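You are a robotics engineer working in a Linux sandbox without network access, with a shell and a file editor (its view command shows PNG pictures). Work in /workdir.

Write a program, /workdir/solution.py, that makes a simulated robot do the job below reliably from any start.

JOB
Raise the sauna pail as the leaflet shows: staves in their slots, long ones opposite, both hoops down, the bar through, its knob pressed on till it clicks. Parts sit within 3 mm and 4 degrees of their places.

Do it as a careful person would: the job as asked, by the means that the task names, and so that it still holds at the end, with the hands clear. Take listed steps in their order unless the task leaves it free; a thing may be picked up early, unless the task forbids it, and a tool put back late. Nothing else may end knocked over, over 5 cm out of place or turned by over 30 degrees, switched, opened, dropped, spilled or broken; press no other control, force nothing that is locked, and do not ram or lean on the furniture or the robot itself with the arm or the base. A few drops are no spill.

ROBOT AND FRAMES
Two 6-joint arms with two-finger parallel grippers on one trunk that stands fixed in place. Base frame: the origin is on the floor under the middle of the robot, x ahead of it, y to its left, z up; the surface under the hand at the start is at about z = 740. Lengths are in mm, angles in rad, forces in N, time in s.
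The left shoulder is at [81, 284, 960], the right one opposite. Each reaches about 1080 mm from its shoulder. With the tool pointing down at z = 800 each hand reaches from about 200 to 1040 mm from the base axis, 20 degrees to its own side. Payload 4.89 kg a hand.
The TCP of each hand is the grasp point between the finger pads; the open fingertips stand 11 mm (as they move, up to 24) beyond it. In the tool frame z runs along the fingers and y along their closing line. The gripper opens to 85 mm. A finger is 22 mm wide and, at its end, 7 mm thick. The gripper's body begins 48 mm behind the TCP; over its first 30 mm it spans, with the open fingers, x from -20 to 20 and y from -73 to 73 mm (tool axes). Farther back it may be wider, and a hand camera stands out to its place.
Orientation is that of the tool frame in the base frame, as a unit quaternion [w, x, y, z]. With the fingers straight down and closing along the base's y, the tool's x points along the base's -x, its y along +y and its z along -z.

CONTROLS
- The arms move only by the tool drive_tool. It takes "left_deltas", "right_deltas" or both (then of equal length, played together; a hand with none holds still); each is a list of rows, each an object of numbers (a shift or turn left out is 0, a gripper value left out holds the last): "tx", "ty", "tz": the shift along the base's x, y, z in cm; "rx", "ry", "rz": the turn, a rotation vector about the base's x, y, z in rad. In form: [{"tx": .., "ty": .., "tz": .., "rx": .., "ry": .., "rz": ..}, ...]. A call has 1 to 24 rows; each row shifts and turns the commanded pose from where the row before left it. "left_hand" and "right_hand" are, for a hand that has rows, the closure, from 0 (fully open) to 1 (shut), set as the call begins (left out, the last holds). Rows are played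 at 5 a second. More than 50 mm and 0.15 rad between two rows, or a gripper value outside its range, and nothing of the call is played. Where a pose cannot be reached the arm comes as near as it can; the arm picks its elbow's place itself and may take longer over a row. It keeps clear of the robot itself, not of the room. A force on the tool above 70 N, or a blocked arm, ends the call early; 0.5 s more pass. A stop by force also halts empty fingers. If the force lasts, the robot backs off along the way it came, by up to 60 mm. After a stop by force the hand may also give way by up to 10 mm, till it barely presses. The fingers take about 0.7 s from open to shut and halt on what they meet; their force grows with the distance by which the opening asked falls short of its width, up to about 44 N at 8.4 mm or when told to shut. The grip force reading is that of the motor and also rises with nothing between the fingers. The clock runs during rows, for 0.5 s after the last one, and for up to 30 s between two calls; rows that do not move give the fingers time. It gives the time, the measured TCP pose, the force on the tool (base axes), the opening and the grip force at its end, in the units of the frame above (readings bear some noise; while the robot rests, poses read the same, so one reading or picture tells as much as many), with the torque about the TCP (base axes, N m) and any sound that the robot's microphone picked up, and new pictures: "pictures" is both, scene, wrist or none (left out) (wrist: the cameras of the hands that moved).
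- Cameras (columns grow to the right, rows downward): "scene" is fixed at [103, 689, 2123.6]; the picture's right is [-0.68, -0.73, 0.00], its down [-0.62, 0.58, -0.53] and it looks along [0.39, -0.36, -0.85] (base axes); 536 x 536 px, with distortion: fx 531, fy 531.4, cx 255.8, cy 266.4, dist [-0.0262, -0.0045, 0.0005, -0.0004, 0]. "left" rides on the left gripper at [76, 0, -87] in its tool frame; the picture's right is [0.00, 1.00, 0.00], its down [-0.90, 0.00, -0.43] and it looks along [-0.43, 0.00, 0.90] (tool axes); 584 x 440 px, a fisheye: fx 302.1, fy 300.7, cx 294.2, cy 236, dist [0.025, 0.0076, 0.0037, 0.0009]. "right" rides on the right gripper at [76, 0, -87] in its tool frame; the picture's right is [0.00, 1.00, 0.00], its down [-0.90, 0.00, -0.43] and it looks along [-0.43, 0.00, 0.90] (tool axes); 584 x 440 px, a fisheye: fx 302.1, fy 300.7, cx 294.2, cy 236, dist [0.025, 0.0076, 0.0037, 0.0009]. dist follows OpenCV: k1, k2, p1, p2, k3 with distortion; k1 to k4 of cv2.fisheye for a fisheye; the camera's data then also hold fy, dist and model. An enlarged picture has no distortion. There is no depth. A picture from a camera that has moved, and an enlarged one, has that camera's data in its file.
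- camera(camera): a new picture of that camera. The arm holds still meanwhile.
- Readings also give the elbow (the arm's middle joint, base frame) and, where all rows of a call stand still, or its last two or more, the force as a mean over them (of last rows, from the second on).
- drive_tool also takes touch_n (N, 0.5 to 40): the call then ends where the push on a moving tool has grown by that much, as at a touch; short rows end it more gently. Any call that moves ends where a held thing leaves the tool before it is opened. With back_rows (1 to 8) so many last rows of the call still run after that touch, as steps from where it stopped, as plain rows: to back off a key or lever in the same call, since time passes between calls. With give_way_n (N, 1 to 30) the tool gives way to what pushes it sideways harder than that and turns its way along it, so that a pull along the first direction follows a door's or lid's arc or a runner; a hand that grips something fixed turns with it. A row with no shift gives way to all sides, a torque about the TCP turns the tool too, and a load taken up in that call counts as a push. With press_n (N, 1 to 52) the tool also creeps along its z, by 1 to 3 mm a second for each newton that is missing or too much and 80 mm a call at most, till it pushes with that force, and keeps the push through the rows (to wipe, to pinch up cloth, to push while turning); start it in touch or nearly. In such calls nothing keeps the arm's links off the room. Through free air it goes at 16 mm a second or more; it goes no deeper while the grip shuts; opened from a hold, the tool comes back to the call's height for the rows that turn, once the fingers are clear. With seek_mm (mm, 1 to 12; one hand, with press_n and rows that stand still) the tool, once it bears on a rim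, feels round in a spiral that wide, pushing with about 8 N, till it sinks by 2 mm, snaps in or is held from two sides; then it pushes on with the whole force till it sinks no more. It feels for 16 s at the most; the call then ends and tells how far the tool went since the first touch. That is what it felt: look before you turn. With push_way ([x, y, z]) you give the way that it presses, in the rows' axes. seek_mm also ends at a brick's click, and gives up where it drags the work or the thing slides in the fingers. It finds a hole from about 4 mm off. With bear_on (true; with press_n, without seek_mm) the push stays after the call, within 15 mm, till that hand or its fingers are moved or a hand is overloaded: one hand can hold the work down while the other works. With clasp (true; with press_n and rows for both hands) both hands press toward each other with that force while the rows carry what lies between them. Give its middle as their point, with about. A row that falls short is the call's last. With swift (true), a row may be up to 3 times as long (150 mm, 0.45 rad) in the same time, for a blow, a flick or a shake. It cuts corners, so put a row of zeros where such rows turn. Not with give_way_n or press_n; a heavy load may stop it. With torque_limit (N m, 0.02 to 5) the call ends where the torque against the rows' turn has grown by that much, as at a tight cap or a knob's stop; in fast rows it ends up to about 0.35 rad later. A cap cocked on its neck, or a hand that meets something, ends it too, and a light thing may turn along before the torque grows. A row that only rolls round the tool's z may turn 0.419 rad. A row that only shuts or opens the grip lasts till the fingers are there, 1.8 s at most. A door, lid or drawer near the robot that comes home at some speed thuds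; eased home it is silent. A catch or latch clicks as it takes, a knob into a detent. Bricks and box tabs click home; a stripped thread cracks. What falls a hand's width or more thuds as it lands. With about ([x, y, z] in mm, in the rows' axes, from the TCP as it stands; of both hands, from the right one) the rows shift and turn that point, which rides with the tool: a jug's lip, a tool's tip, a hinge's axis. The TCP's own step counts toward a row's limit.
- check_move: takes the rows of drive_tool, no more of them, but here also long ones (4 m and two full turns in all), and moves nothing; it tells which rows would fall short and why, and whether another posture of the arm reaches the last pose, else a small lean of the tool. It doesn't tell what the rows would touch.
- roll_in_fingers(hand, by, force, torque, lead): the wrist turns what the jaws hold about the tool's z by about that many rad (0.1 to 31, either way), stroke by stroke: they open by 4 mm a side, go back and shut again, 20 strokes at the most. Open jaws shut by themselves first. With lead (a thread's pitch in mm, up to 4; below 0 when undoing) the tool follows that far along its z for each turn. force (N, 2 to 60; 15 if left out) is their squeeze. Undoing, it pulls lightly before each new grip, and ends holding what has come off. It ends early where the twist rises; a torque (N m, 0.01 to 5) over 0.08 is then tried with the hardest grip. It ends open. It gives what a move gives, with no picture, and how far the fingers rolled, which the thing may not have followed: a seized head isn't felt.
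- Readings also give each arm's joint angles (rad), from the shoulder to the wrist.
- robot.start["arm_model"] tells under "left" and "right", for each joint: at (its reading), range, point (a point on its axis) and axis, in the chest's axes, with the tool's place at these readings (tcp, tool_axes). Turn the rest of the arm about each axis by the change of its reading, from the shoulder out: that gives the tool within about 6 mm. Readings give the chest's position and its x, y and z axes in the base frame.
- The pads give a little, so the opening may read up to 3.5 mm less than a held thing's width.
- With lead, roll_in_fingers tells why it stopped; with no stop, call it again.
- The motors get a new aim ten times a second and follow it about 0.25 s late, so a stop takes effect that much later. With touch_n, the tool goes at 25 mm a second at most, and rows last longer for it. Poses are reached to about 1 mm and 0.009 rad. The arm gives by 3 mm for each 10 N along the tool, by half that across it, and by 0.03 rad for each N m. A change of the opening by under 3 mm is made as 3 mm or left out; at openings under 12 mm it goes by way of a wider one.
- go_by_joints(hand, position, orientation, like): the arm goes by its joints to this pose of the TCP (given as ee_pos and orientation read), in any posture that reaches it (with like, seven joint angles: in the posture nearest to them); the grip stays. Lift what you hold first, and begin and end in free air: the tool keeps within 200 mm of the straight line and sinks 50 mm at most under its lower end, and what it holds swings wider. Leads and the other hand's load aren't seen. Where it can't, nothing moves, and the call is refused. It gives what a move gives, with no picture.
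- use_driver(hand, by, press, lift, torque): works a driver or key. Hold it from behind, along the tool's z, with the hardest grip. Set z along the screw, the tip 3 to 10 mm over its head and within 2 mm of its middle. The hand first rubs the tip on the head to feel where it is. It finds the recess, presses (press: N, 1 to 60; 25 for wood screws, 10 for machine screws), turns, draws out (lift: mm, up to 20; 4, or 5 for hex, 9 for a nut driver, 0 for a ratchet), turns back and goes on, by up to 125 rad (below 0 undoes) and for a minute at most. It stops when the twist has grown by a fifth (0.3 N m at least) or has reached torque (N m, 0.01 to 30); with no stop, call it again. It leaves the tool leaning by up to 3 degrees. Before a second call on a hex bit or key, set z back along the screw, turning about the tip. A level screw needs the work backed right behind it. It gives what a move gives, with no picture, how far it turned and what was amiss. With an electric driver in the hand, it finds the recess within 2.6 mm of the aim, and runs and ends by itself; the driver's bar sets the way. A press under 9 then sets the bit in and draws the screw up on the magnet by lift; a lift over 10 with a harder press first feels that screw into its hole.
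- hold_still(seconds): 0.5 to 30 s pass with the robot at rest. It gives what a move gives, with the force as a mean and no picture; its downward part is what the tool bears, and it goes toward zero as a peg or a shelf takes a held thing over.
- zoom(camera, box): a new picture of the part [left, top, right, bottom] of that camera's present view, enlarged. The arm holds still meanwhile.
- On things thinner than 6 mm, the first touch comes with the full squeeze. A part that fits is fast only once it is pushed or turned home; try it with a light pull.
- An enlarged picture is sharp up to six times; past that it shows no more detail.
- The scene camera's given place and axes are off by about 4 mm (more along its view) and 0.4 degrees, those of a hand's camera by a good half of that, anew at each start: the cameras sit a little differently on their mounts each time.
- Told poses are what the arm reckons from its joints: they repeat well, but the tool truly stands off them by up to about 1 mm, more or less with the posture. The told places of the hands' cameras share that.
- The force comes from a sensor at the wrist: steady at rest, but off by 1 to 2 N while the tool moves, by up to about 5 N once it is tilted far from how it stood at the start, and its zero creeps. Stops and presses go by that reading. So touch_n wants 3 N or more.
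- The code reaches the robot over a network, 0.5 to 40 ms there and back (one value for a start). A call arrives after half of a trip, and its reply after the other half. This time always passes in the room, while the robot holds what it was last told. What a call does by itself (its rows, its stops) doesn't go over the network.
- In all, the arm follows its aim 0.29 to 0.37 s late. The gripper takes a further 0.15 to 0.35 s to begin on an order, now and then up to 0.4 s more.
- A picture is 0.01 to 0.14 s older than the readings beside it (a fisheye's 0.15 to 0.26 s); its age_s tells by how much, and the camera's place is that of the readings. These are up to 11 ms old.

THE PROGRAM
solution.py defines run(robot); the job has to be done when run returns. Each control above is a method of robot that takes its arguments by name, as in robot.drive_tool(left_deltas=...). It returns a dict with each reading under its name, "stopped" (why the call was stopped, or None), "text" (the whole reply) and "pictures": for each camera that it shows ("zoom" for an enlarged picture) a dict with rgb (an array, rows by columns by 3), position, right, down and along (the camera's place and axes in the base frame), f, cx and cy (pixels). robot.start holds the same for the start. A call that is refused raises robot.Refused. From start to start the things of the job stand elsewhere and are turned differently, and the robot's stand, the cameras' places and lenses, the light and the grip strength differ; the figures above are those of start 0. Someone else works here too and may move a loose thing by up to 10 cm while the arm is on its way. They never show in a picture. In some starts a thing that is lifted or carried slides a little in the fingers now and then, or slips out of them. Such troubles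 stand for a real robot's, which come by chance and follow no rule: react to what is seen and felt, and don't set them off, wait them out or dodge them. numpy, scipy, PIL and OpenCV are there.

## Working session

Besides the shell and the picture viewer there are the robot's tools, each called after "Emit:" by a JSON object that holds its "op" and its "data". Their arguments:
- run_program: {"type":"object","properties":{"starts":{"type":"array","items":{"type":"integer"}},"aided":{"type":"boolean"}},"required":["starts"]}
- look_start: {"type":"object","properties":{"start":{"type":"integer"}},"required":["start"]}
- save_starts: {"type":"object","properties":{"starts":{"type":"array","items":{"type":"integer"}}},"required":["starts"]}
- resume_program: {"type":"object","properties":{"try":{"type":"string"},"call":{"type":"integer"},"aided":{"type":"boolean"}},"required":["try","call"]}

Start 0 reads:
clock: 0.0
left_ee_pos: [649.5, 374.1, 1011.5]
left_orientation: [0.0, 0.001, 1.0, 0.0]
left_ft_force: [0.0, 0.0, 0.0]
left_moment: [0.0, 0.0, 0.0]
left_width: 85.2
left_grip_force: 0.0
left_joint angles: [-0.152, 0.243, 0.0, 1.635, 1.878, 1.571, -0.152]
left_elbow: [162.1, 428.1, 1371.8]
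right_ee_pos: [651.8, -208.1, 1016.6]
right_orientation: [0.0, 0.0, 1.0, 0.0]
right_ft_force: [0.0, 0.0, 0.0]
right_moment: [0.0, 0.0, 0.0]
right_width: 85.2
right_grip_force: 0.1
right_joint angles: [0.129, 0.326, 0.0, 1.513, 1.838, 1.571, 0.129]
right_elbow: [194.1, -395.9, 1362.9]
chest position: [0.1, 0.1, 959.9]
chest axes: [[1.0, -0.0004, 0.0], [0.0004, 1.0, 0.0], [0.0, 0.0, 1.0]]
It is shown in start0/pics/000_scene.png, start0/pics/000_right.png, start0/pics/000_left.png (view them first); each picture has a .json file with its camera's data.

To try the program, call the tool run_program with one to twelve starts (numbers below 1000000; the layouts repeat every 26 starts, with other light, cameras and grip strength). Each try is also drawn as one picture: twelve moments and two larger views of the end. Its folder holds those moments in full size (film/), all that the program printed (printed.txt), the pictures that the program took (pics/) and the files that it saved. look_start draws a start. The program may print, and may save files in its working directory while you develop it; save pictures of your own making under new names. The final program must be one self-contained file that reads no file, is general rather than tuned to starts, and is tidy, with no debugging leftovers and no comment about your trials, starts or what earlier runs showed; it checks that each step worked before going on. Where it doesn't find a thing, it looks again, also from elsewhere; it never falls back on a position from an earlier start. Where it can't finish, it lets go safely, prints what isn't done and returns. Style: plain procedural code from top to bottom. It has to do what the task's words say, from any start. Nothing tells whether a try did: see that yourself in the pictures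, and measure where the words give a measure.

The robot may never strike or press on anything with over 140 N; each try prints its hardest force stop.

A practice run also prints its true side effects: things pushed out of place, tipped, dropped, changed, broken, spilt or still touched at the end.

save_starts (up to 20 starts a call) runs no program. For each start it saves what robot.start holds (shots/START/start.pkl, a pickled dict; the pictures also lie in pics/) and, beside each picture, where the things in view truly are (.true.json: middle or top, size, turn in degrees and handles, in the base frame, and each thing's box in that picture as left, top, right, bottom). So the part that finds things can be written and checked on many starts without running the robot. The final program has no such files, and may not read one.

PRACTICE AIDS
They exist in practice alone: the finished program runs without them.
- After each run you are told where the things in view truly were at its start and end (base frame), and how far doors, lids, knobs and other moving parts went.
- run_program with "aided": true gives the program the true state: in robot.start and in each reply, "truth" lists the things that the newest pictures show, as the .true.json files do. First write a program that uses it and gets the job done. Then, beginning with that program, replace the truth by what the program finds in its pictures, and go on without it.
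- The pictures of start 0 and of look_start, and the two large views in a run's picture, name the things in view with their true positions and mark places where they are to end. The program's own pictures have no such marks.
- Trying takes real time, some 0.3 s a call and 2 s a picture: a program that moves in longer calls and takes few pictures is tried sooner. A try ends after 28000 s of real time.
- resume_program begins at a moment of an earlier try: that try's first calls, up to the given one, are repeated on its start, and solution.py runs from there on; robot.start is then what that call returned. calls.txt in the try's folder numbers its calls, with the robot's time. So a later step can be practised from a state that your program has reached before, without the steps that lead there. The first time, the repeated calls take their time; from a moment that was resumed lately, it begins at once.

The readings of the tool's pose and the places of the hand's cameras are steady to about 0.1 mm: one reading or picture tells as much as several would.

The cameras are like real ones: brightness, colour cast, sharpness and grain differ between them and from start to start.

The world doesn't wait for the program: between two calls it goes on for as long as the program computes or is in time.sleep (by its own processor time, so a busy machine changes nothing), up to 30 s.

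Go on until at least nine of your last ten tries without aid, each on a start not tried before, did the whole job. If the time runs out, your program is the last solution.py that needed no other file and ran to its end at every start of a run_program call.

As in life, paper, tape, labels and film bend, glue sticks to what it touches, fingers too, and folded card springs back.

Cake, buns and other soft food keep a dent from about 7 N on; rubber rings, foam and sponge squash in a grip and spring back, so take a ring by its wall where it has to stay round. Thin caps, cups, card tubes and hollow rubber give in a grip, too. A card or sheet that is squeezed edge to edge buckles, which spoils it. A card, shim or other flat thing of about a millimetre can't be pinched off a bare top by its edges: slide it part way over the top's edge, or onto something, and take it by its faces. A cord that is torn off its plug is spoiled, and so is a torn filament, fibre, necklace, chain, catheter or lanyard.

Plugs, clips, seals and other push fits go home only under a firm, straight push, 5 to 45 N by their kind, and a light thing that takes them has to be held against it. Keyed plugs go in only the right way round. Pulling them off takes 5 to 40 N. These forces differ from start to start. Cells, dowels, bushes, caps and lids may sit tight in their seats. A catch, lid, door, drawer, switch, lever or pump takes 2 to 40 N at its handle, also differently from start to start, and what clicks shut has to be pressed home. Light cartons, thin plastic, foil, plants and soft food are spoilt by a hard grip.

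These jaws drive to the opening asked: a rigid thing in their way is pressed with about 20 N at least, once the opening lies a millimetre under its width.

```bash
cd /workdir; ls -laR . | head -50; cat start0/pics/*.json; nproc; free -g; python3 -c "import cv2, scipy, numpy; print(cv2.__version__, scipy.__version__, numpy.__version__)"
```

```text
.:
total 16
drwxr-xr-x  4 agent agent 4096 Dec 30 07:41 .
drwxr-xr-x 22 root  root  4096 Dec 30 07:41 ..
drwxr-xr-x  2 agent agent 4096 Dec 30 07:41 pics
drwxr-xr-x  3 agent agent 4096 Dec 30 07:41 start0

./pics:
total 8
drwxr-xr-x 2 agent agent 4096 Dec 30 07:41 .
drwxr-xr-x 4 agent agent 4096 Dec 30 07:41 ..

./start0:
total 12
drwxr-xr-x 3 agent agent 4096 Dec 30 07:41 .
drwxr-xr-x 4 agent agent 4096 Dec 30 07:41 ..
drwxr-xr-x 2 agent agent 4096 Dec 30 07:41 pics

./start0/pics:
total 1164
drwxr-xr-x 2 agent agent   4096 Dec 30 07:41 .
drwxr-xr-x 3 agent agent   4096 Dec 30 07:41 ..
-rw-r--r-- 1 agent agent    268 Jan  1  1970 000_left.json
-rw-r--r-- 1 agent agent 358087 Jan  1  1970 000_left.png
-rw-r--r-- 1 agent agent    269 Jan  1  1970 000_right.json
-rw-r--r-- 1 agent agent 330000 Jan  1  1970 000_right.png
-rw-r--r-- 1 agent agent    276 Jan  1  1970 000_scene.json
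-rw-r--r-- 1 agent agent 478928 Jan  1  1970 000_scene.png
{"position": [574.3, 374.6, 1098.7], "right": [0.0018, 1.0, 0.0003], "down": [0.9026, -0.0017, 0.4304], "along": [0.4304, -0.0006, -0.9026], "f": 302.1, "cx": 294.2, "cy": 236.0, "fy": 300.7, "dist": [0.025, 0.0076, 0.0037, 0.0009], "model": "fisheye", "age_s": 0.225}{"position": [575.8, -208.3, 1103.7], "right": [0.0014, 1.0, 0.0002], "down": [0.9027, -0.0014, 0.4302], "along": [0.4302, -0.0005, -0.9027], "f": 302.1, "cx": 294.2, "cy": 236.0, "fy": 300.7, "dist": [0.025, 0.0076, 0.0037, 0.0009], "model": "fisheye", "age_s": 0.182}{"position": [103.0, 689.0, 2123.6], "right": [-0.6809, -0.7323, 0.0], "down": [-0.6205, 0.577, -0.5311], "along": [0.3889, -0.3616, -0.8473], "f": 531.0, "cx": 255.8, "cy": 266.4, "fy": 531.4, "dist": [-0.0262, -0.0045, 0.0005, -0.0004, 0], "model": "radial", "age_s": 0.043}2
               total        used        free      shared  buff/cache   available
Mem:               3           0           3           0           0           3
Swap:              0           0           0
4.12.0 1.16.1 2.3.5
```

View /workdir/start0/pics/000_scene.png

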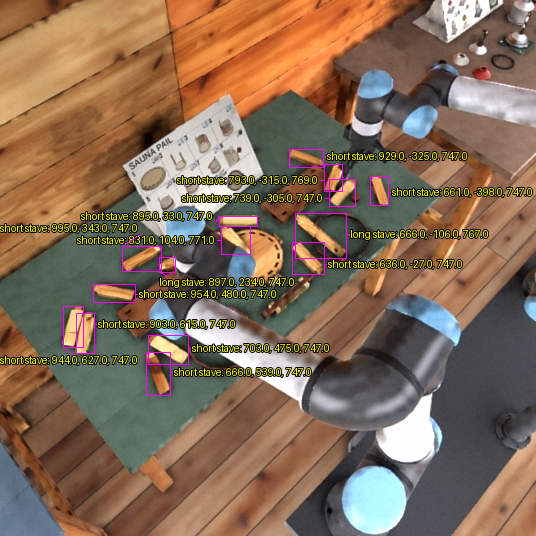

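View /workdir/start0/pics/000_right.png

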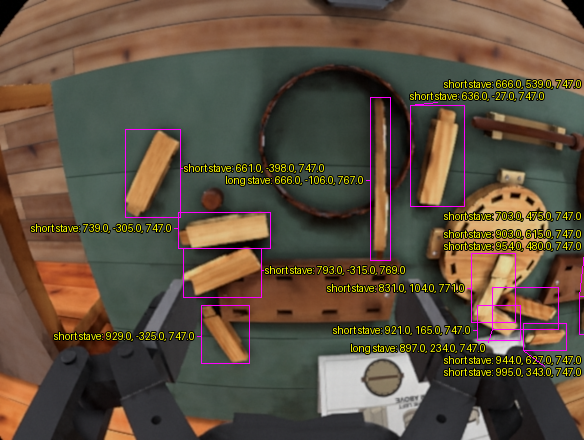

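View /workdir/start0/pics/000_left.png

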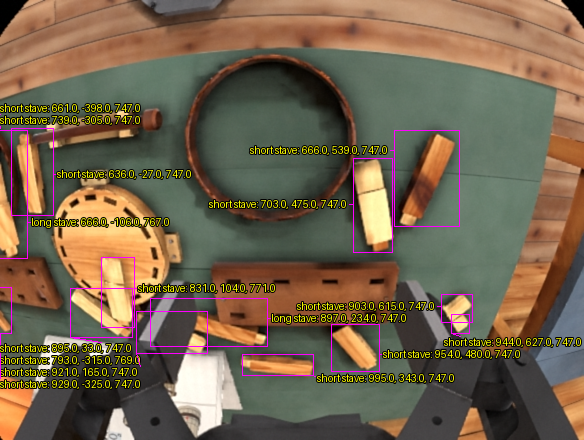

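Emit:
{"op": "save_starts", "data": {"starts": [0,1,2,3,4,5,6,7,8,9,10,11,12]}}

```text
shots/0: start.pkl, pics/000_scene.true.json, pics/000_right.true.json, pics/000_left.true.json
shots/1: start.pkl, pics/000_scene.true.json, pics/000_right.true.json, pics/000_left.true.json
shots/2: start.pkl, pics/000_scene.true.json, pics/000_right.true.json, pics/000_left.true.json
shots/3: start.pkl, pics/000_scene.true.json, pics/000_right.true.json, pics/000_left.true.json
shots/4: start.pkl, pics/000_scene.true.json, pics/000_right.true.json, pics/000_left.true.json
shots/5: start.pkl, pics/000_scene.true.json, pics/000_right.true.json, pics/000_left.true.json
shots/6: start.pkl, pics/000_scene.true.json, pics/000_right.true.json, pics/000_left.true.json
shots/7: start.pkl, pics/000_scene.true.json, pics/000_right.true.json, pics/000_left.true.json
shots/8: start.pkl, pics/000_scene.true.json, pics/000_right.true.json, pics/000_left.true.json
shots/9: start.pkl, pics/000_scene.true.json, pics/000_right.true.json, pics/000_left.true.json
shots/10: start.pkl, pics/000_scene.true.json, pics/000_right.true.json, pics/000_left.true.json
shots/11: start.pkl, pics/000_scene.true.json, pics/000_right.true.json, pics/000_left.true.json
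shots/12: start.pkl, pics/000_scene.true.json, pics/000_right.true.json, pics/000_left.true.json
```

Emit:
{"op": "save_starts", "data": {"starts": [13,14,15,16,17,18,19,20,21,22,23,24,25]}}

```text
shots/13: start.pkl, pics/000_scene.true.json, pics/000_right.true.json, pics/000_left.true.json
shots/14: start.pkl, pics/000_scene.true.json, pics/000_right.true.json, pics/000_left.true.json
shots/15: start.pkl, pics/000_scene.true.json, pics/000_right.true.json, pics/000_left.true.json
shots/16: start.pkl, pics/000_scene.true.json, pics/000_right.true.json, pics/000_left.true.json
shots/17: start.pkl, pics/000_scene.true.json, pics/000_right.true.json, pics/000_left.true.json
shots/18: start.pkl, pics/000_scene.true.json, pics/000_right.true.json, pics/000_left.true.json
shots/19: start.pkl, pics/000_scene.true.json, pics/000_right.true.json, pics/000_left.true.json
shots/20: start.pkl, pics/000_scene.true.json, pics/000_right.true.json, pics/000_left.true.json
shots/21: start.pkl, pics/000_scene.true.json, pics/000_right.true.json, pics/000_left.true.json
shots/22: start.pkl, pics/000_scene.true.json, pics/000_right.true.json, pics/000_left.true.json
shots/23: start.pkl, pics/000_scene.true.json, pics/000_right.true.json, pics/000_left.true.json
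shots/24: start.pkl, pics/000_scene.true.json, pics/000_right.true.json, pics/000_left.true.json
shots/25: start.pkl, pics/000_scene.true.json, pics/000_right.true.json, pics/000_left.true.json
```

```bash
cd /workdir; ls -R shots/0; python3 -c "
import pickle, json
s=pickle.load(open('shots/0/start.pkl','rb'))
for k,v in s.items():
    if k=='pictures':
        for c,p in v.items(): print(c,{a:(b if a!='rgb' else b.shape) for a,b in p.items()})
    else: print(k,':',v)
"; cat shots/0/pics/000_scene.true.json
```

```text
shots/0:
pics
start.pkl

shots/0/pics:
000_left.json
000_left.png
000_left.true.json
000_right.json
000_right.png
000_right.true.json
000_scene.json
000_scene.png
000_scene.true.json
stopped : None
text : clock: 0.0
left_ee_pos: [649.5, 374.1, 1011.5]
left_orientation: [0.0, 0.001, 1.0, 0.0]
left_ft_force: [0.0, 0.0, 0.0]
left_moment: [0.0, 0.0, 0.0]
left_width: 85.2
left_grip_force: 0.0
left_joint angles: [-0.152, 0.243, 0.0, 1.635, 1.878, 1.571, -0.152]
left_elbow: [162.1, 428.1, 1371.8]
right_ee_pos: [651.8, -208.1, 1016.6]
right_orientation: [0.0, 0.0, 1.0, 0.0]
right_ft_force: [0.0, 0.0, 0.0]
right_moment: [0.0, 0.0, 0.0]
right_width: 85.2
right_grip_force: 0.1
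right_joint angles: [0.129, 0.326, 0.0, 1.513, 1.838, 1.571, 0.129]
right_elbow: [194.1, -395.9, 1362.9]
chest position: [0.1, 0.1, 959.9]
chest axes: [[1.0, -0.0004, 0.0], [0.0004, 1.0, 0.0], [0.0, 0.0, 1.0]]
clock : 0.0
left_ee_pos : [649.5, 374.1, 1011.5]
left_orientation : [0.0, 0.001, 1.0, 0.0]
left_ft_force : [0.0, 0.0, 0.0]
left_moment : [0.0, 0.0, 0.0]
left_width : 85.2
left_grip_force : 0.0
left_joint angles : [-0.152, 0.243, 0.0, 1.635, 1.878, 1.571, -0.152]
left_elbow : [162.1, 428.1, 1371.8]
right_ee_pos : [651.8, -208.1, 1016.6]
right_orientation : [0.0, 0.0, 1.0, 0.0]
right_ft_force : [0.0, 0.0, 0.0]
right_moment : [0.0, 0.0, 0.0]
right_width : 85.2
right_grip_force : 0.1
right_joint angles : [0.129, 0.326, 0.0, 1.513, 1.838, 1.571, 0.129]
right_elbow : [194.1, -395.9, 1362.9]
chest position : [0.1, 0.1, 959.9]
chest axes : [[1.0, -0.0004, 0.0], [0.0004, 1.0, 0.0], [0.0, 0.0, 1.0]]
scene {'position': array([ 103. ,  689. , 2123.6]), 'right': array([-0.6809, -0.7323,  0.    ]), 'down': array([-0.6205,  0.577 , -0.5311]), 'along': array([ 0.3889, -0.3616, -0.8473]), 'f': 531.0, 'cx': 255.8, 'cy': 266.4, 'fy': 531.4, 'dist': array([-0.0262, -0.0045,  0.0005, -0.0004,  0.    ]), 'model': 'radial', 'age_s': 0.043, 'rgb': (536, 536, 3)}
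right {'position': array([ 575.8, -208.3, 1103.7]), 'right': array([1.4e-03, 1.0e+00, 2.0e-04]), 'down': array([ 0.9027, -0.0014,  0.4302]), 'along': array([ 4.302e-01, -5.000e-04, -9.027e-01]), 'f': 302.1, 'cx': 294.2, 'cy': 236.0, 'fy': 300.7, 'dist': array([0.025 , 0.0076, 0.0037, 0.0009]), 'model': 'fisheye', 'age_s': 0.182, 'rgb': (440, 584, 3)}
left {'position': array([ 574.3,  374.6, 1098.7]), 'right': array([1.8e-03, 1.0e+00, 3.0e-04]), 'down': array([ 0.9026, -0.0017,  0.4304]), 'along': array([ 4.304e-01, -6.000e-04, -9.026e-01]), 'f': 302.1, 'cx': 294.2, 'cy': 236.0, 'fy': 300.7, 'dist': array([0.025 , 0.0076, 0.0037, 0.0009]), 'model': 'fisheye', 'age_s': 0.225, 'rgb': (440, 584, 3)}
arm_model : {'left': {'at': [-0.15132, 0.24347, 0.0, 1.63572, 1.87885, 1.5708, -0.15202], 'range': [[-2.96706, 2.96706], [-1.65806, 1.95477], [0.0, 0.0], [0.03491, 2.86234], [-1.15192, 4.76475], [-2.96706, 2.96706], [-3.05433, 3.05433]], 'point': [[60.0, 420.0, 0.0], [80.8, 283.6, 0.0], [80.8, 283.6, 0.0], [162.3, 428.5, 412.5], [531.6, 484.9, 293.5], [550.7, 359.3, 293.5], [649.6, 374.4, 193.5]], 'axis': [[0.0, 0.0, -1.0], [-0.1508, 0.9886, 0.0], [0.0, 0.0, 0.0], [-0.1508, 0.9886, 0.0], [0.1508, -0.9886, 0.0], [0.9886, 0.1508, -0.0003], [0.0003, 0.0, 1.0]], 'slides': [False, False, False, False, False, False, False], 'tcp': [649.5, 374.4, 51.4], 'tool_axes': [[-1.0, 0.0007, 0.0003], [0.0007, 1.0, 0.0], [-0.0003, 0.0, -1.0]]}, 'right': {'at': [0.12933, 0.3262, 0.0, 1.51268, 1.83836, 1.5708, 0.12968], 'range': [[-2.96706, 2.96706], [-1.65806, 1.95477], [0.0, 0.0], [0.03491, 2.86234], [-1.15192, 4.76475], [-2.96706, 2.96706], [-3.05433, 3.05433]], 'point': [[60.0, -420.0, 0.0], [42.2, -283.2, 0.0], [42.2, -283.2, 0.0], [194.1, -395.5, 402.6], [569.0, -346.8, 298.8], [552.6, -220.8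, 298.8], [651.8, -208.0, 198.8]], 'axis': [[0.0, 0.0, 1.0], [-0.1289, 0.9917, 0.0], [0.0, 0.0, 0.0], [-0.1289, 0.9917, 0.0], [0.1289, -0.9917, 0.0], [-0.9917, -0.1289, 0.0003], [-0.0003, 0.0, -1.0]], 'slides': [False, False, False, False, False, False, False], 'tcp': [651.7, -208.0, 56.7], 'tool_axes': [[-1.0, 0.0004, 0.0003], [0.0004, 1.0, 0.0], [-0.0003, 0.0, -1.0]]}}
{"time_s": 0.0, "things": [{"name": "long stave", "centre": [666.0, -106.0, 767.0], "size": [14.0, 35.0, 193.0], "yaw": 95.0, "tilt": 97, "foot_top_z": [737.0, 798.0], "box": [295, 213, 346, 258]}, {"name": "short stave", "centre": [739.0, -305.0, 747.0], "size": [14.0, 35.0, 123.0], "yaw": 9.0, "tilt": 90, "foot_top_z": [739.0, 755.0], "box": [329, 179, 355, 206]}, {"name": "short stave", "centre": [793.0, -315.0, 769.0], "size": [14.0, 35.0, 123.0], "yaw": -155.0, "tilt": 90, "foot_top_z": [761.0, 777.0], "box": [324, 164, 342, 191]}, {"name": "short stave", "centre": [921.0, 165.0, 747.0], "size": [14.0, 35.0, 123.0], "yaw": 151.0, "tilt": 90, "foot_top_z": [739.0, 755.0]}, {"name": "short stave", "centre": [661.0, -398.0, 747.0], "size": [14.0, 35.0, 123.0], "yaw": -125.0, "tilt": 90, "foot_top_z": [739.0, 755.0], "box": [370, 176, 388, 205]}, {"name": "short stave", "centre": [831.0, 104.0, 771.0], "size": [14.0, 35.0, 123.0], "yaw": -12.0, "tilt": 90, "foot_top_z": [764.0, 778.0], "box": [221, 226, 250, 254]}, {"name": "short stave", "centre": [636.0, -27.0, 747.0], "size": [14.0, 35.0, 123.0], "yaw": -96.0, "tilt": 90, "foot_top_z": [739.0, 755.0], "box": [292, 242, 324, 274]}, {"name": "short stave", "centre": [929.0, -325.0, 747.0], "size": [14.0, 35.0, 123.0], "yaw": 110.0, "tilt": 90, "foot_top_z": [739.0, 755.0], "box": [289, 149, 323, 167]}, {"name": "long stave", "centre": [897.0, 234.0, 747.0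], "size": [14.0, 35.0, 193.0], "yaw": 19.0, "tilt": 92, "foot_top_z": [735.0, 758.0], "box": [159, 257, 175, 272]}, {"name": "short stave", "centre": [944.0, 627.0, 747.0], "size": [14.0, 35.0, 123.0], "yaw": -36.0, "tilt": 90, "foot_top_z": [740.0, 754.0], "box": [63, 306, 83, 347]}, {"name": "short stave", "centre": [995.0, 343.0, 747.0], "size": [14.0, 35.0, 123.0], "yaw": 173.0, "tilt": 90, "foot_top_z": [739.0, 755.0], "box": [122, 246, 161, 271]}, {"name": "short stave", "centre": [954.0, 480.0, 747.0], "size": [14.0, 35.0, 123.0], "yaw": -56.0, "tilt": 90, "foot_top_z": [739.0, 755.0], "box": [93, 284, 135, 302]}, {"name": "short stave", "centre": [703.0, 475.0, 747.0], "size": [14.0, 35.0, 123.0], "yaw": 15.0, "tilt": 90, "foot_top_z": [740.0, 754.0], "box": [148, 335, 188, 364]}, {"name": "short stave", "centre": [903.0, 615.0, 747.0], "size": [14.0, 35.0, 123.0], "yaw": -134.0, "tilt": 90, "foot_top_z": [739.0, 755.0], "box": [76, 313, 94, 353]}, {"name": "short stave", "centre": [666.0, 539.0, 747.0], "size": [14.0, 35.0, 123.0], "yaw": -108.0, "tilt": 90, "foot_top_z": [739.0, 755.0], "box": [146, 352, 170, 395]}, {"name": "short stave", "centre": [895.0, 33.0, 747.0], "size": [14.0, 35.0, 123.0], "yaw": -43.0, "tilt": 90, "foot_top_z": [739.0, 755.0], "box": [219, 216, 257, 226]}]}
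```

```bash
cd /workdir; cat shots/0/pics/000_left.true.json; echo; cat shots/0/pics/000_right.true.json; mkdir -p tmp; python3 -c "
import cv2, numpy as np
ims=[]
for s in range(6):
    im=cv2.imread(f'shots/{s}/pics/000_scene.png'); print(im.shape)
    ims.append(cv2.resize(im,(536,536)))
cv2.imwrite('tmp/a.png',np.vstack([np.hstack(ims[:3]),np.hstack(ims[3:])]))
"
```

```text
{"time_s": 0.0, "things": [{"name": "long stave", "centre": [666.0, -106.0, 767.0], "size": [14.0, 35.0, 193.0], "yaw": 95.0, "tilt": 97, "foot_top_z": [737.0, 798.0], "box": [-29, 130, 27, 258]}, {"name": "short stave", "centre": [739.0, -305.0, 747.0], "size": [14.0, 35.0, 123.0], "yaw": 9.0, "tilt": 90, "foot_top_z": [739.0, 755.0], "box": [-50, 223, -21, 247]}, {"name": "short stave", "centre": [793.0, -315.0, 769.0], "size": [14.0, 35.0, 123.0], "yaw": -155.0, "tilt": 90, "foot_top_z": [761.0, 777.0], "box": [-49, 246, -23, 280]}, {"name": "short stave", "centre": [921.0, 165.0, 747.0], "size": [14.0, 35.0, 123.0], "yaw": 151.0, "tilt": 90, "foot_top_z": [739.0, 755.0], "box": [136, 311, 207, 353]}, {"name": "short stave", "centre": [661.0, -398.0, 747.0], "size": [14.0, 35.0, 123.0], "yaw": -125.0, "tilt": 90, "foot_top_z": [739.0, 755.0], "box": [-67, 182, -59, 227]}, {"name": "short stave", "centre": [831.0, 104.0, 771.0], "size": [14.0, 35.0, 123.0], "yaw": -12.0, "tilt": 90, "foot_top_z": [764.0, 778.0], "box": [101, 257, 134, 327]}, {"name": "short stave", "centre": [636.0, -27.0, 747.0], "size": [14.0, 35.0, 123.0], "yaw": -96.0, "tilt": 90, "foot_top_z": [739.0, 755.0], "box": [11, 128, 53, 215]}, {"name": "short stave", "centre": [929.0, -325.0, 747.0], "size": [14.0, 35.0, 123.0], "yaw": 110.0, "tilt": 90, "foot_top_z": [739.0, 755.0], "box": [-24, 287, 11, 333]}, {"name": "long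 stave", "centre": [897.0, 234.0, 747.0], "size": [14.0, 35.0, 193.0], "yaw": 19.0, "tilt": 92, "foot_top_z": [735.0, 758.0], "box": [150, 298, 267, 346]}, {"name": "short stave", "centre": [944.0, 627.0, 747.0], "size": [14.0, 35.0, 123.0], "yaw": -36.0, "tilt": 90, "foot_top_z": [740.0, 754.0], "box": [451, 314, 469, 333]}, {"name": "short stave", "centre": [995.0, 343.0, 747.0], "size": [14.0, 35.0, 123.0], "yaw": 173.0, "tilt": 90, "foot_top_z": [739.0, 755.0], "box": [242, 354, 313, 375]}, {"name": "short stave", "centre": [954.0, 480.0, 747.0], "size": [14.0, 35.0, 123.0], "yaw": -56.0, "tilt": 90, "foot_top_z": [739.0, 755.0], "box": [331, 324, 379, 371]}, {"name": "short stave", "centre": [703.0, 475.0, 747.0], "size": [14.0, 35.0, 123.0], "yaw": 15.0, "tilt": 90, "foot_top_z": [740.0, 754.0], "box": [353, 158, 392, 252]}, {"name": "short stave", "centre": [903.0, 615.0, 747.0], "size": [14.0, 35.0, 123.0], "yaw": -134.0, "tilt": 90, "foot_top_z": [739.0, 755.0], "box": [441, 294, 472, 322]}, {"name": "short stave", "centre": [666.0, 539.0, 747.0], "size": [14.0, 35.0, 123.0], "yaw": -108.0, "tilt": 90, "foot_top_z": [739.0, 755.0], "box": [394, 130, 459, 226]}, {"name": "short stave", "centre": [895.0, 33.0, 747.0], "size": [14.0, 35.0, 123.0], "yaw": -43.0, "tilt": 90, "foot_top_z": [739.0, 755.0], "box": [70, 288, 132, 337]}]}
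{"time_s": 0.0, "things": [{"name": "long stave", "centre": [666.0, -106.0, 767.0], "size": [14.0, 35.0, 193.0], "yaw": 95.0, "tilt": 97, "foot_top_z": [737.0, 798.0], "box": [370, 97, 390, 260]}, {"name": "short stave", "centre": [739.0, -305.0, 747.0], "size": [14.0, 35.0, 123.0], "yaw": 9.0, "tilt": 90, "foot_top_z": [739.0, 755.0], "box": [178, 212, 270, 248]}, {"name": "short stave", "centre": [793.0, -315.0, 769.0], "size": [14.0, 35.0, 123.0], "yaw": -155.0, "tilt": 90, "foot_top_z": [761.0, 777.0], "box": [183, 248, 261, 297]}, {"name": "short stave", "centre": [921.0, 165.0, 747.0], "size": [14.0, 35.0, 123.0], "yaw": 151.0, "tilt": 90, "foot_top_z": [739.0, 755.0], "box": [477, 305, 520, 340]}, {"name": "short stave", "centre": [661.0, -398.0, 747.0], "size": [14.0, 35.0, 123.0], "yaw": -125.0, "tilt": 90, "foot_top_z": [739.0, 755.0], "box": [125, 129, 180, 217]}, {"name": "short stave", "centre": [831.0, 104.0, 771.0], "size": [14.0, 35.0, 123.0], "yaw": -12.0, "tilt": 90, "foot_top_z": [764.0, 778.0], "box": [471, 253, 515, 322]}, {"name": "short stave", "centre": [636.0, -27.0, 747.0], "size": [14.0, 35.0, 123.0], "yaw": -96.0, "tilt": 90, "foot_top_z": [739.0, 755.0], "box": [410, 105, 464, 206]}, {"name": "short stave", "centre": [929.0, -325.0, 747.0], "size": [14.0, 35.0, 123.0], "yaw": 110.0, "tilt": 90, "foot_top_z": [739.0, 755.0], "box": [201, 305, 249, 363]}, {"name": "long stave", "centre": [897.0, 234.0, 747.0], "size": [14.0, 35.0, 193.0], "yaw": 19.0, "tilt": 92, "foot_top_z": [735.0, 758.0], "box": [492, 287, 558, 329]}, {"name": "short stave", "centre": [944.0, 627.0, 747.0], "size": [14.0, 35.0, 123.0], "yaw": -36.0, "tilt": 90, "foot_top_z": [740.0, 754.0], "box": [603, 288, 636, 323]}, {"name": "short stave", "centre": [995.0, 343.0, 747.0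], "size": [14.0, 35.0, 123.0], "yaw": 173.0, "tilt": 90, "foot_top_z": [739.0, 755.0], "box": [523, 323, 566, 350]}, {"name": "short stave", "centre": [954.0, 480.0, 747.0], "size": [14.0, 35.0, 123.0], "yaw": -56.0, "tilt": 90, "foot_top_z": [739.0, 755.0], "box": [579, 296, 597, 334]}, {"name": "short stave", "centre": [703.0, 475.0, 747.0], "size": [14.0, 35.0, 123.0], "yaw": 15.0, "tilt": 90, "foot_top_z": [740.0, 754.0], "box": [618, 185, 643, 244]}, {"name": "short stave", "centre": [903.0, 615.0, 747.0], "size": [14.0, 35.0, 123.0], "yaw": -134.0, "tilt": 90, "foot_top_z": [739.0, 755.0], "box": [608, 273, 644, 311]}, {"name": "short stave", "centre": [666.0, 539.0, 747.0], "size": [14.0, 35.0, 123.0], "yaw": -108.0, "tilt": 90, "foot_top_z": [739.0, 755.0], "box": [633, 181, 656, 229]}, {"name": "short stave", "centre": [895.0, 33.0, 747.0], "size": [14.0, 35.0, 123.0], "yaw": -43.0, "tilt": 90, "foot_top_z": [739.0, 755.0]}]}(536, 536, 3)
(536, 536, 3)
(536, 536, 3)
(536, 536, 3)
(536, 536, 3)
(536, 536, 3)
```

View /workdir/tmp/a.png

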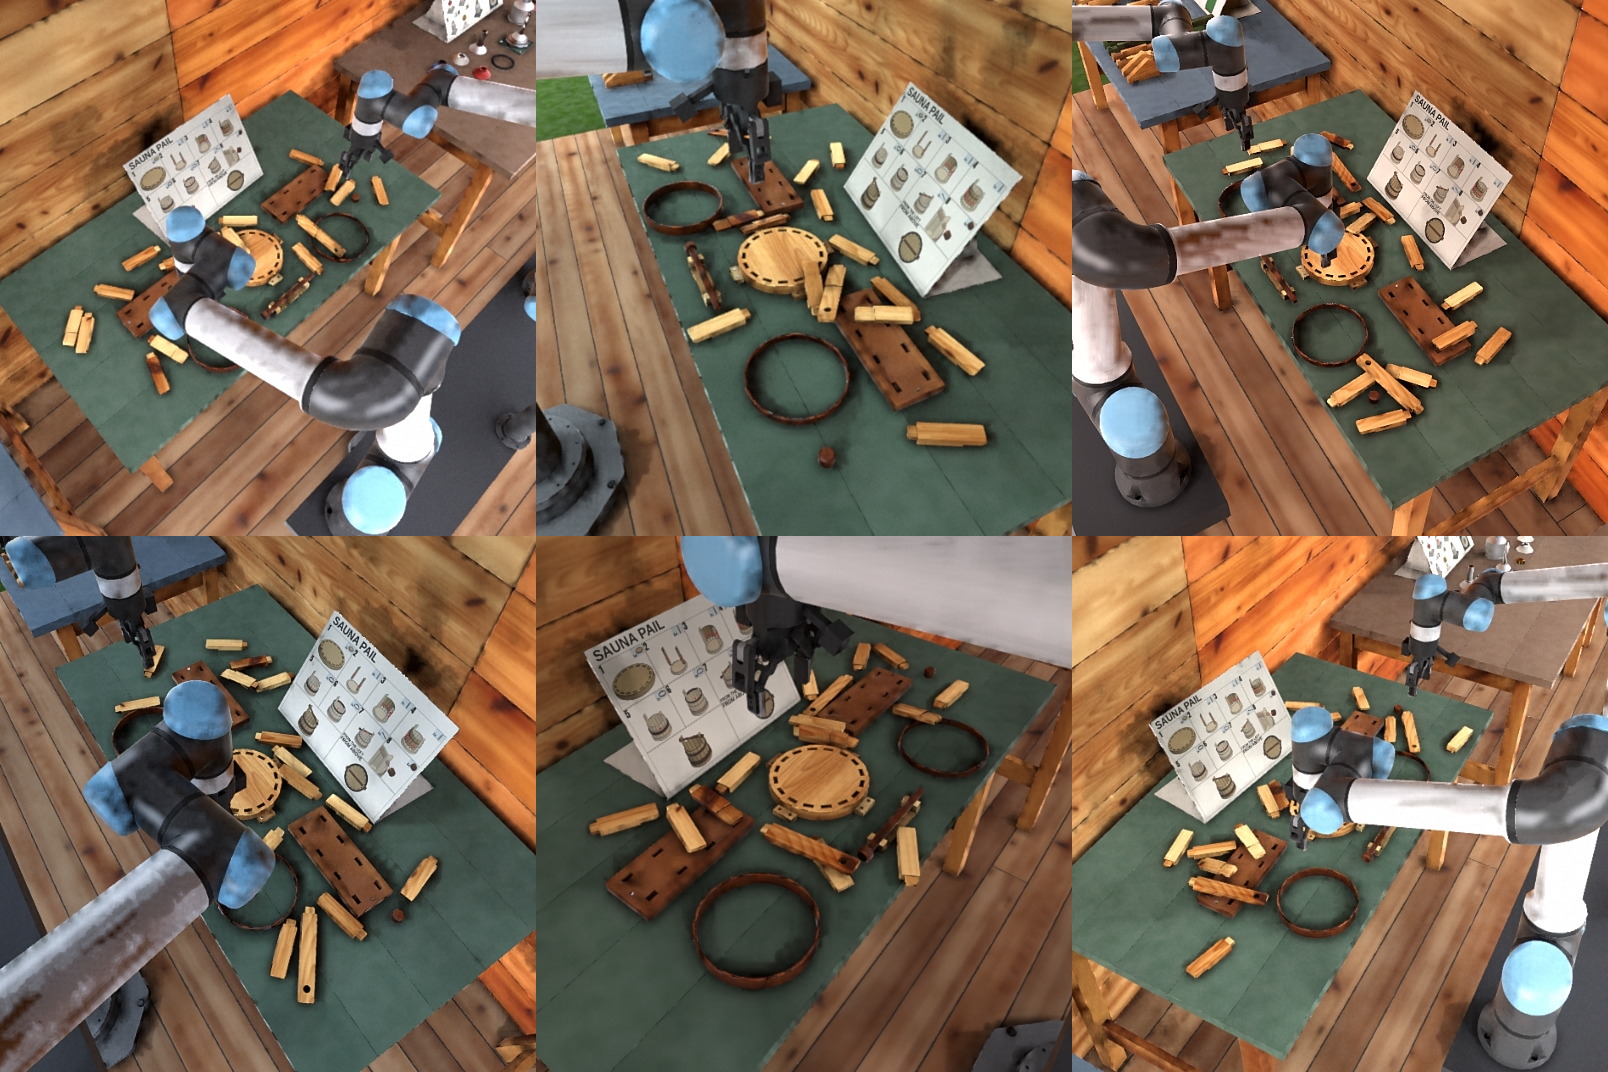

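```bash
cd /workdir; cat > solution.py <<'EOF'
import numpy as np, cv2, pickle
def run(robot):
    s=robot.start
    print([k for k in s])
    print(s.get('truth'))
    def z(name,cam,box):
        r=robot.zoom(camera=cam,box=box)
        p=r['pictures']['zoom']
        print(name,r['text'][:300],{k:(v if k!='rgb' else v.shape) for k,v in p.items()})
        cv2.imwrite(name+'.png',p['rgb'][:,:,::-1])
    z('leaf','scene',[300,70,500,300])
    z('leaf1','scene',[330,80,420,170])
    z('leaf2','scene',[390,130,490,230])
    z('leaf3','scene',[305,140,395,230])
    z('leaf4','scene',[355,190,455,290])
EOF
```

```text
(no output)
```

Emit:
{"op": "run_program", "data": {"starts": [1], "aided": true}}

```text
start 1: the program ran to its end; ended at 0 s after 5 calls; force stops 0; side effects: none; picture: runs/003_start1/film.png
truly, at the start (base frame, mm): long stave middle [760.0, -291.0, 764.0], turned 90.0 degrees; short stave middle [823.0, -396.0, 769.0], turned -9.0 degrees; short stave middle [786.0, -640.0, 747.0], turned -117.0 degrees; short stave middle [868.0, -186.0, 747.0], turned 26.0 degrees; short stave middle [729.0, -266.0, 764.0], turned -73.0 degrees; short stave middle [528.0, -271.0, 747.0], turned 96.0 degrees; short stave middle [901.0, -503.0, 747.0], turned 13.0 degrees; short stave middle [873.0, -341.0, 747.0], turned 10.0 degrees; long stave middle [811.0, 415.0, 747.0], turned -36.0 degrees; short stave middle [911.0, 150.0, 747.0], turned -47.0 degrees; short stave middle [722.0, -18.0, 752.0], turned 91.0 degrees; short stave middle [878.0, -5.0, 747.0], turned 168.0 degrees; short stave middle [1022.0, 188.0, 747.0], turned -21.0 degrees; short stave middle [557.0, 359.0, 747.0], turned -139.0 degrees; short stave middle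 [671.0, 25.0, 747.0], turned 0.0 degrees; short stave middle [732.0, 332.0, 747.0], turned 134.0 degrees
truly, at the end (base frame, mm): long stave middle [760.0, -291.0, 764.0], turned 90.0 degrees; short stave middle [823.0, -396.0, 769.0], turned -9.0 degrees; short stave middle [786.0, -640.0, 747.0], turned -117.0 degrees; short stave middle [868.0, -186.0, 747.0], turned 26.0 degrees; short stave middle [729.0, -266.0, 764.0], turned -73.0 degrees; short stave middle [528.0, -271.0, 747.0], turned 96.0 degrees; short stave middle [901.0, -503.0, 747.0], turned 13.0 degrees; short stave middle [873.0, -341.0, 747.0], turned 10.0 degrees; long stave middle [811.0, 415.0, 747.0], turned -36.0 degrees; short stave middle [911.0, 150.0, 747.0], turned -47.0 degrees; short stave middle [722.0, -18.0, 752.0], turned 91.0 degrees; short stave middle [878.0, -5.0, 747.0], turned 168.0 degrees; short stave middle [1022.0, 188.0, 747.0], turned -21.0 degrees; short stave middle [557.0, 359.0, 747.0], turned -139.0 degrees; short stave middle [671.0, 25.0, 747.0], turned 0.0 degrees; short stave middle [732.0, 332.0, 747.0], turned 134.0 degrees
, 747.0], 'size': [14.0, 35.0, 123.0], 'yaw': -47.0, 'tilt': 90, 'foot_top_z': [739.0, 755.0]}, {'name': 'short stave', 'centre': [722.0, -18.0, 752.0], 'size': [14.0, 35.0, 123.0], 'yaw': 91.0, 'tilt': 90, 'foot_top_z': [739.0, 765.0]}, {'name': 'short stave', 'centre': [878.0, -5.0, 747.0], 'size': [14.0, 35.0, 123.0], 'yaw': 168.0, 'tilt': 90, 'foot_top_z': [739.0, 755.0]}, {'name': 'short stave', 'centre': [1022.0, 188.0, 747.0], 'size': [14.0, 35.0, 123.0], 'yaw': -21.0, 'tilt': 90, 'foot_top_z': [739.0, 755.0]}, {'name': 'short stave', 'centre': [557.0, 359.0, 747.0], 'size': [14.0, 35.0, 123.0], 'yaw': -139.0, 'tilt': 90, 'foot_top_z':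 [739.0, 755.0]}, {'name': 'short stave', 'centre': [671.0, 25.0, 747.0], 'size': [14.0, 35.0, 123.0], 'yaw': 0.0, 'tilt': 90, 'foot_top_z': [740.0, 754.0]}, {'name': 'short stave', 'centre': [732.0, 332.0, 747.0], 'size': [14.0, 35.0, 123.0], 'yaw': 134.0, 'tilt': 90, 'foot_top_z': [739.0, 755.0]}]
leaf 2.31 times; it has an f, cx and cy of its own {'position': array([ 386.2, -937.3, 1519. ]), 'right': array([ 0.9161, -0.4011,  0.    ]), 'down': array([-0.2707, -0.6184, -0.7378]), 'along': array([ 0.2959,  0.6759, -0.675 ]), 'f': 1216.7, 'cx': -68.1, 'cy': 458.1, 'age_s': 0.095, 'rgb': (536, 536, 3)}
leaf1 5.89 times; it has an f, cx and cy of its own {'position': array([ 386.2, -937.3, 1519. ]), 'right': array([ 0.9161, -0.4011,  0.    ]), 'down': array([-0.2707, -0.6184, -0.7378]), 'along': array([ 0.2959,  0.6759, -0.675 ]), 'f': 3104.2, 'cx': -437.8, 'cy': 1104.2, 'age_s': 0.078, 'rgb': (536, 536, 3)}
leaf2 5.28 times; it has an f, cx and cy of its own {'position': array([ 386.2, -937.3, 1519. ]), 'right': array([ 0.9161, -0.4011,  0.    ]), 'down': array([-0.2707, -0.6184, -0.7378]), 'along': array([ 0.2959,  0.6759, -0.675 ]), 'f': 2782.3, 'cx': -710.1, 'cy': 726.8, 'age_s': 0.061, 'rgb': (536, 536, 3)}
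leaf3 5.92 times; it has an f, cx and cy of its own {'position': array([ 386.2, -937.3, 1519. ]), 'right': array([ 0.9161, -0.4011,  0.    ]), 'down': array([-0.2707, -0.6184, -0.7378]), 'along': array([ 0.2959,  0.6759, -0.675 ]), 'f': 3121.8, 'cx': -291.7, 'cy': 751.2, 'age_s': 0.111, 'rgb': (536, 536, 3)}
leaf4 5.31 times; it has an f, cx and cy of its own {'position': array([ 386.2, -937.3, 1519. ]), 'right': array([ 0.9161, -0.4011,  0.    ]), 'down': array([-0.2707, -0.6184, -0.7378]), 'along': array([ 0.2959,  0.6759, -0.675 ]), 'f': 2801.2, 'cx': -527.9, 'cy': 408.9, 'age_s': 0.084, 'rgb': (536, 536, 3)}
```

```bash
cd /workdir; ls -R runs | head -50; cat runs/003_start1/calls.txt; cd runs/003_start1; python3 -c "
import cv2, numpy as np,glob
fs=[glob.glob(f'**/leaf{i}.png',recursive=True)[0] for i in (1,2,3,4)]
ims=[cv2.imread(f) for f in fs]
cv2.imwrite('/workdir/tmp/a.png',np.vstack([np.hstack(ims[:2]),np.hstack(ims[2:])]))
"
```

```text
runs:
003_start1

runs/003_start1:
calls.txt
film
film.png
leaf.png
leaf1.png
leaf2.png
leaf3.png
leaf4.png
pics
printed.txt
solution.py

runs/003_start1/film:
00_0s.png
01_0s.png
02_0s.png
03_0s.png
04_0s.png
05_0s.png
06_0s.png
07_0s.png
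08_0s.png
09_0s.png
10_0s.png
11_0s.png

runs/003_start1/pics:
000_left.json
000_left.png
000_right.json
000_right.png
000_scene.json
000_scene.png
001_zoom.json
001_zoom.png
002_zoom.json
002_zoom.png
003_zoom.json
003_zoom.png
004_zoom.json
004_zoom.png
005_zoom.json
005_zoom.png
1 0.1 s zoom
2 0.1 s zoom
3 0.2 s zoom
4 0.2 s zoom
5 0.2 s zoom
```

View /workdir/tmp/a.png

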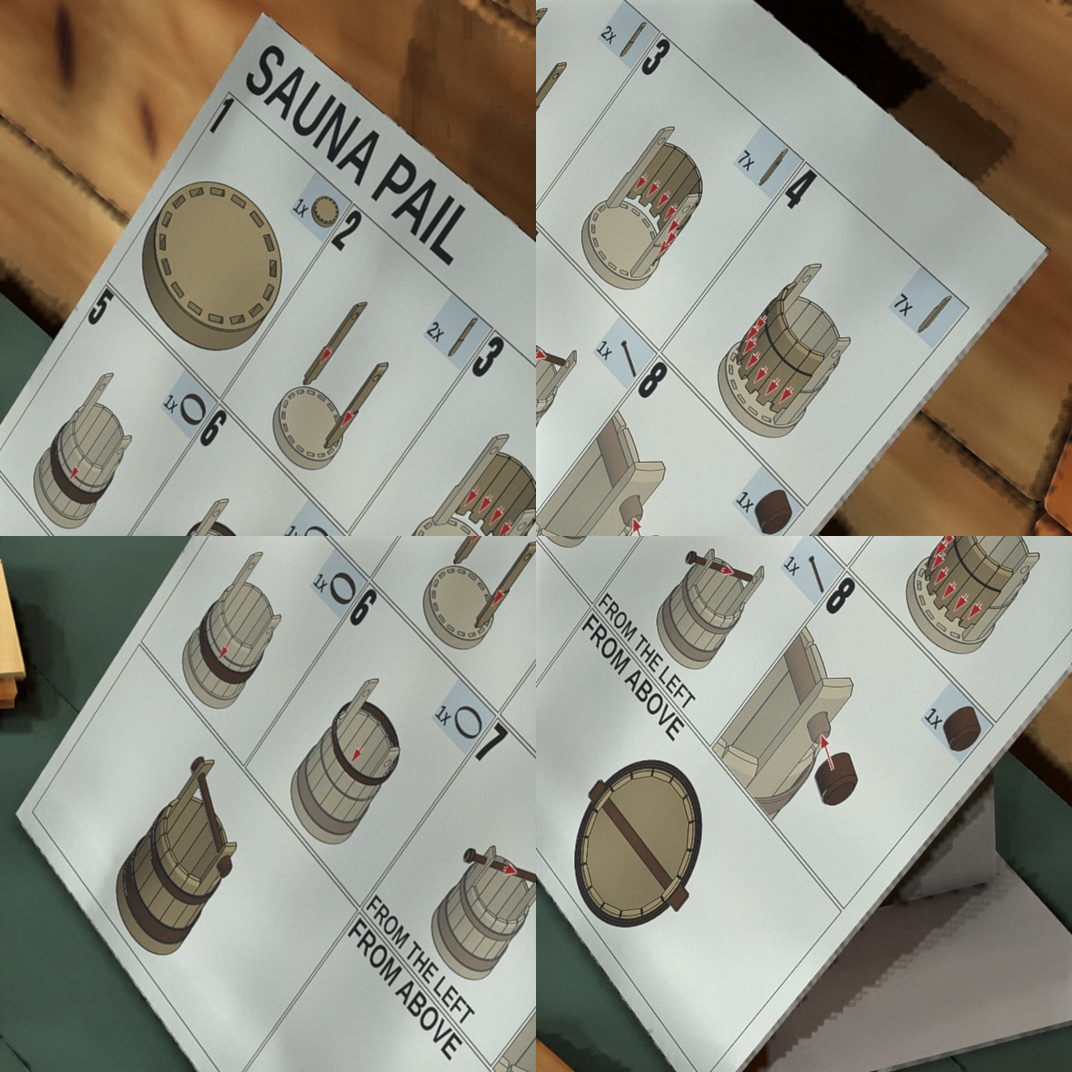

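View /workdir/runs/003_start1/film.png

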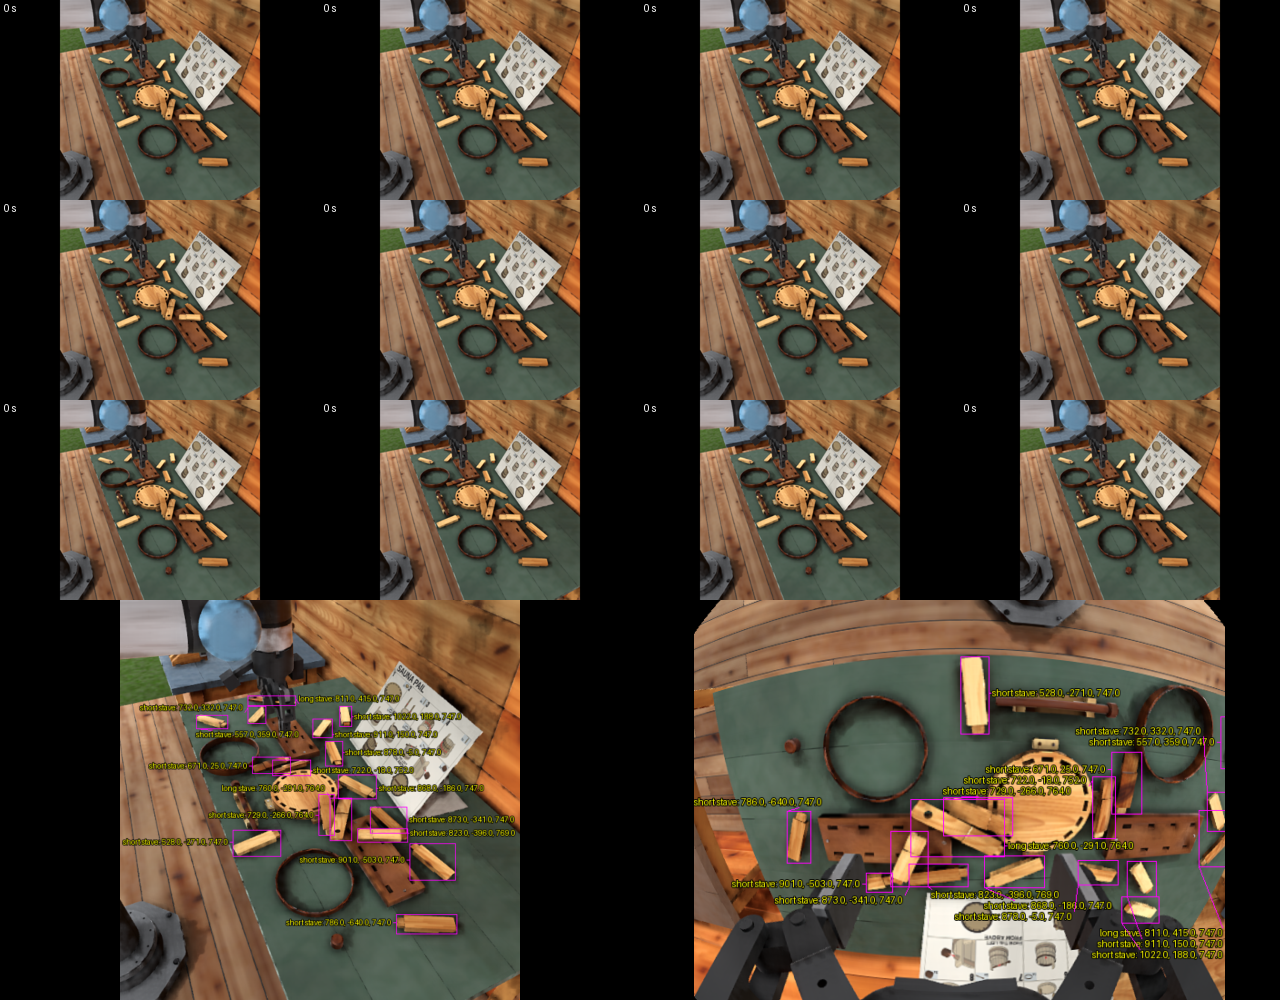

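```bash
cd /workdir; mkdir -p dev; cat > dev/base.py <<'EOF'
import numpy as np, cv2, pickle, time
from scipy.spatial.transform import Rotation as Rot
np.set_printoptions(precision=2, suppress=True, linewidth=200)
S={}
CAM_P=np.array([76.,0,-87])
CAM_R=np.array([[0,1,0],[-0.9027,0,-0.4302],[-0.4302,0,0.9027]]).T
def unit(v):
    v=np.asarray(v,float); return v/np.linalg.norm(v)
def note(r):
    for k,v in r.items():
        if k!='pictures': S[k]=v
    return r
def pose(h):
    q=S[h+'_orientation']
    return np.array(S[h+'_ee_pos'],float), Rot.from_quat([q[1],q[2],q[3],q[0]]).as_matrix()
def rows_to(p0,R0,p1,R1,step=45,turn=0.14):
    d=np.asarray(p1)-p0; w=Rot.from_matrix(R1@R0.T).as_rotvec()
    n=int(max(1,np.ceil(np.linalg.norm(d)/step),np.ceil(np.linalg.norm(w)/turn)))
    return [dict(tx=d[0]/n/10,ty=d[1]/n/10,tz=d[2]/n/10,rx=w[0]/n,ry=w[1]/n,rz=w[2]/n) for _ in range(n)]
def move(robot,h,p,R=None,step=45,turn=0.14,grip=None,**kw):
    p0,R0=pose(h)
    rows=rows_to(p0,R0,p,R0 if R is None else R,step,turn)
    for i in range(0,len(rows),24):
        a={h+'_deltas':rows[i:i+24]}
        if grip is not None: a[h+'_hand']=grip
        r=note(robot.drive_tool(**a,**kw))
        if r['stopped']: print('stopped',r['stopped']); break
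    return r
def cam_pose(target,direction,dist,down):
    a=unit(direction); d=np.asarray(down,float); d=unit(d-a*(d@a)); rt=np.cross(d,a)
    Rc=np.array([rt,d,a]).T
    R=Rc@CAM_R.T
    R=Rot.from_matrix(R).as_matrix()
    return np.asarray(target)-a*dist-R@CAM_P,R
def save(name,p):
    pickle.dump(p,open(name+'.pkl','wb')); cv2.imwrite(name+'.png',p['rgb'][:,:,::-1])
def shot(robot,h,name,box=None):
    r=robot.camera(camera=h) if box is None else robot.zoom(camera=h,box=[int(b) for b in box])
    p=r['pictures'][h if box is None else 'zoom']
    p=dict(p); p['tool']=pose(h) if h!='scene' else None
    save(name,p); return p
EOF
cat > dev/e1.py <<'EOF'
def run(robot):
    note(robot.start)
    t0=time.time()
    def look(h,name,t,d,dist,down,boxes=()):
        p,R=cam_pose(t,d,dist,down)
        r=move(robot,h,p,R)
        print(name,p,pose(h)[0],Rot.from_matrix(R@pose(h)[1].T).as_rotvec(),time.time()-t0)
        shot(robot,h,name)
        for i,b in enumerate(boxes): shot(robot,h,name+'_z%d'%i,b)
        return r
    r=look('left','base',[770,90,760],[0.0,0,-1],280,[1,0,0],[(170,110,420,360)])
    print(r['text'])
    look('left','base2',[770,90,760],[0.7,0,-0.7],300,[1,0,-1],[(170,110,420,360)])
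    look('left','bar',[590,110,760],[0,0,-1],260,[1,0,0],[(140,100,450,340)])
    look('left','st',[690,505,750],[0,0,-1],230,[1,0,0],[(170,110,420,360)])
    look('left','st2',[690,505,750],[0.7,0,-0.7],260,[1,0,-1],[(170,110,420,360)])
    look('left','hoop',[630,340,750],[0.6,0,-0.8],300,[1,0,-1],[(150,100,440,360)])
    look('right','long',[666,-106,760],[0,0,-1],260,[1,0,0],[(160,100,430,370)])
    look('right','long2',[666,-106,760],[0.2,0.7,-0.7],280,[0,1,-1],[(150,110,440,360)])
    look('right','knob',[690,-320,750],[0,0,-1],230,[1,0,0],[(230,170,360,300)])
    look('right','knob2',[690,-320,750],[0.7,0,-0.7],240,[1,0,-1],[(230,170,360,300)])
EOF
cat dev/base.py dev/e1.py > solution.py
```

```text
(no output)
```

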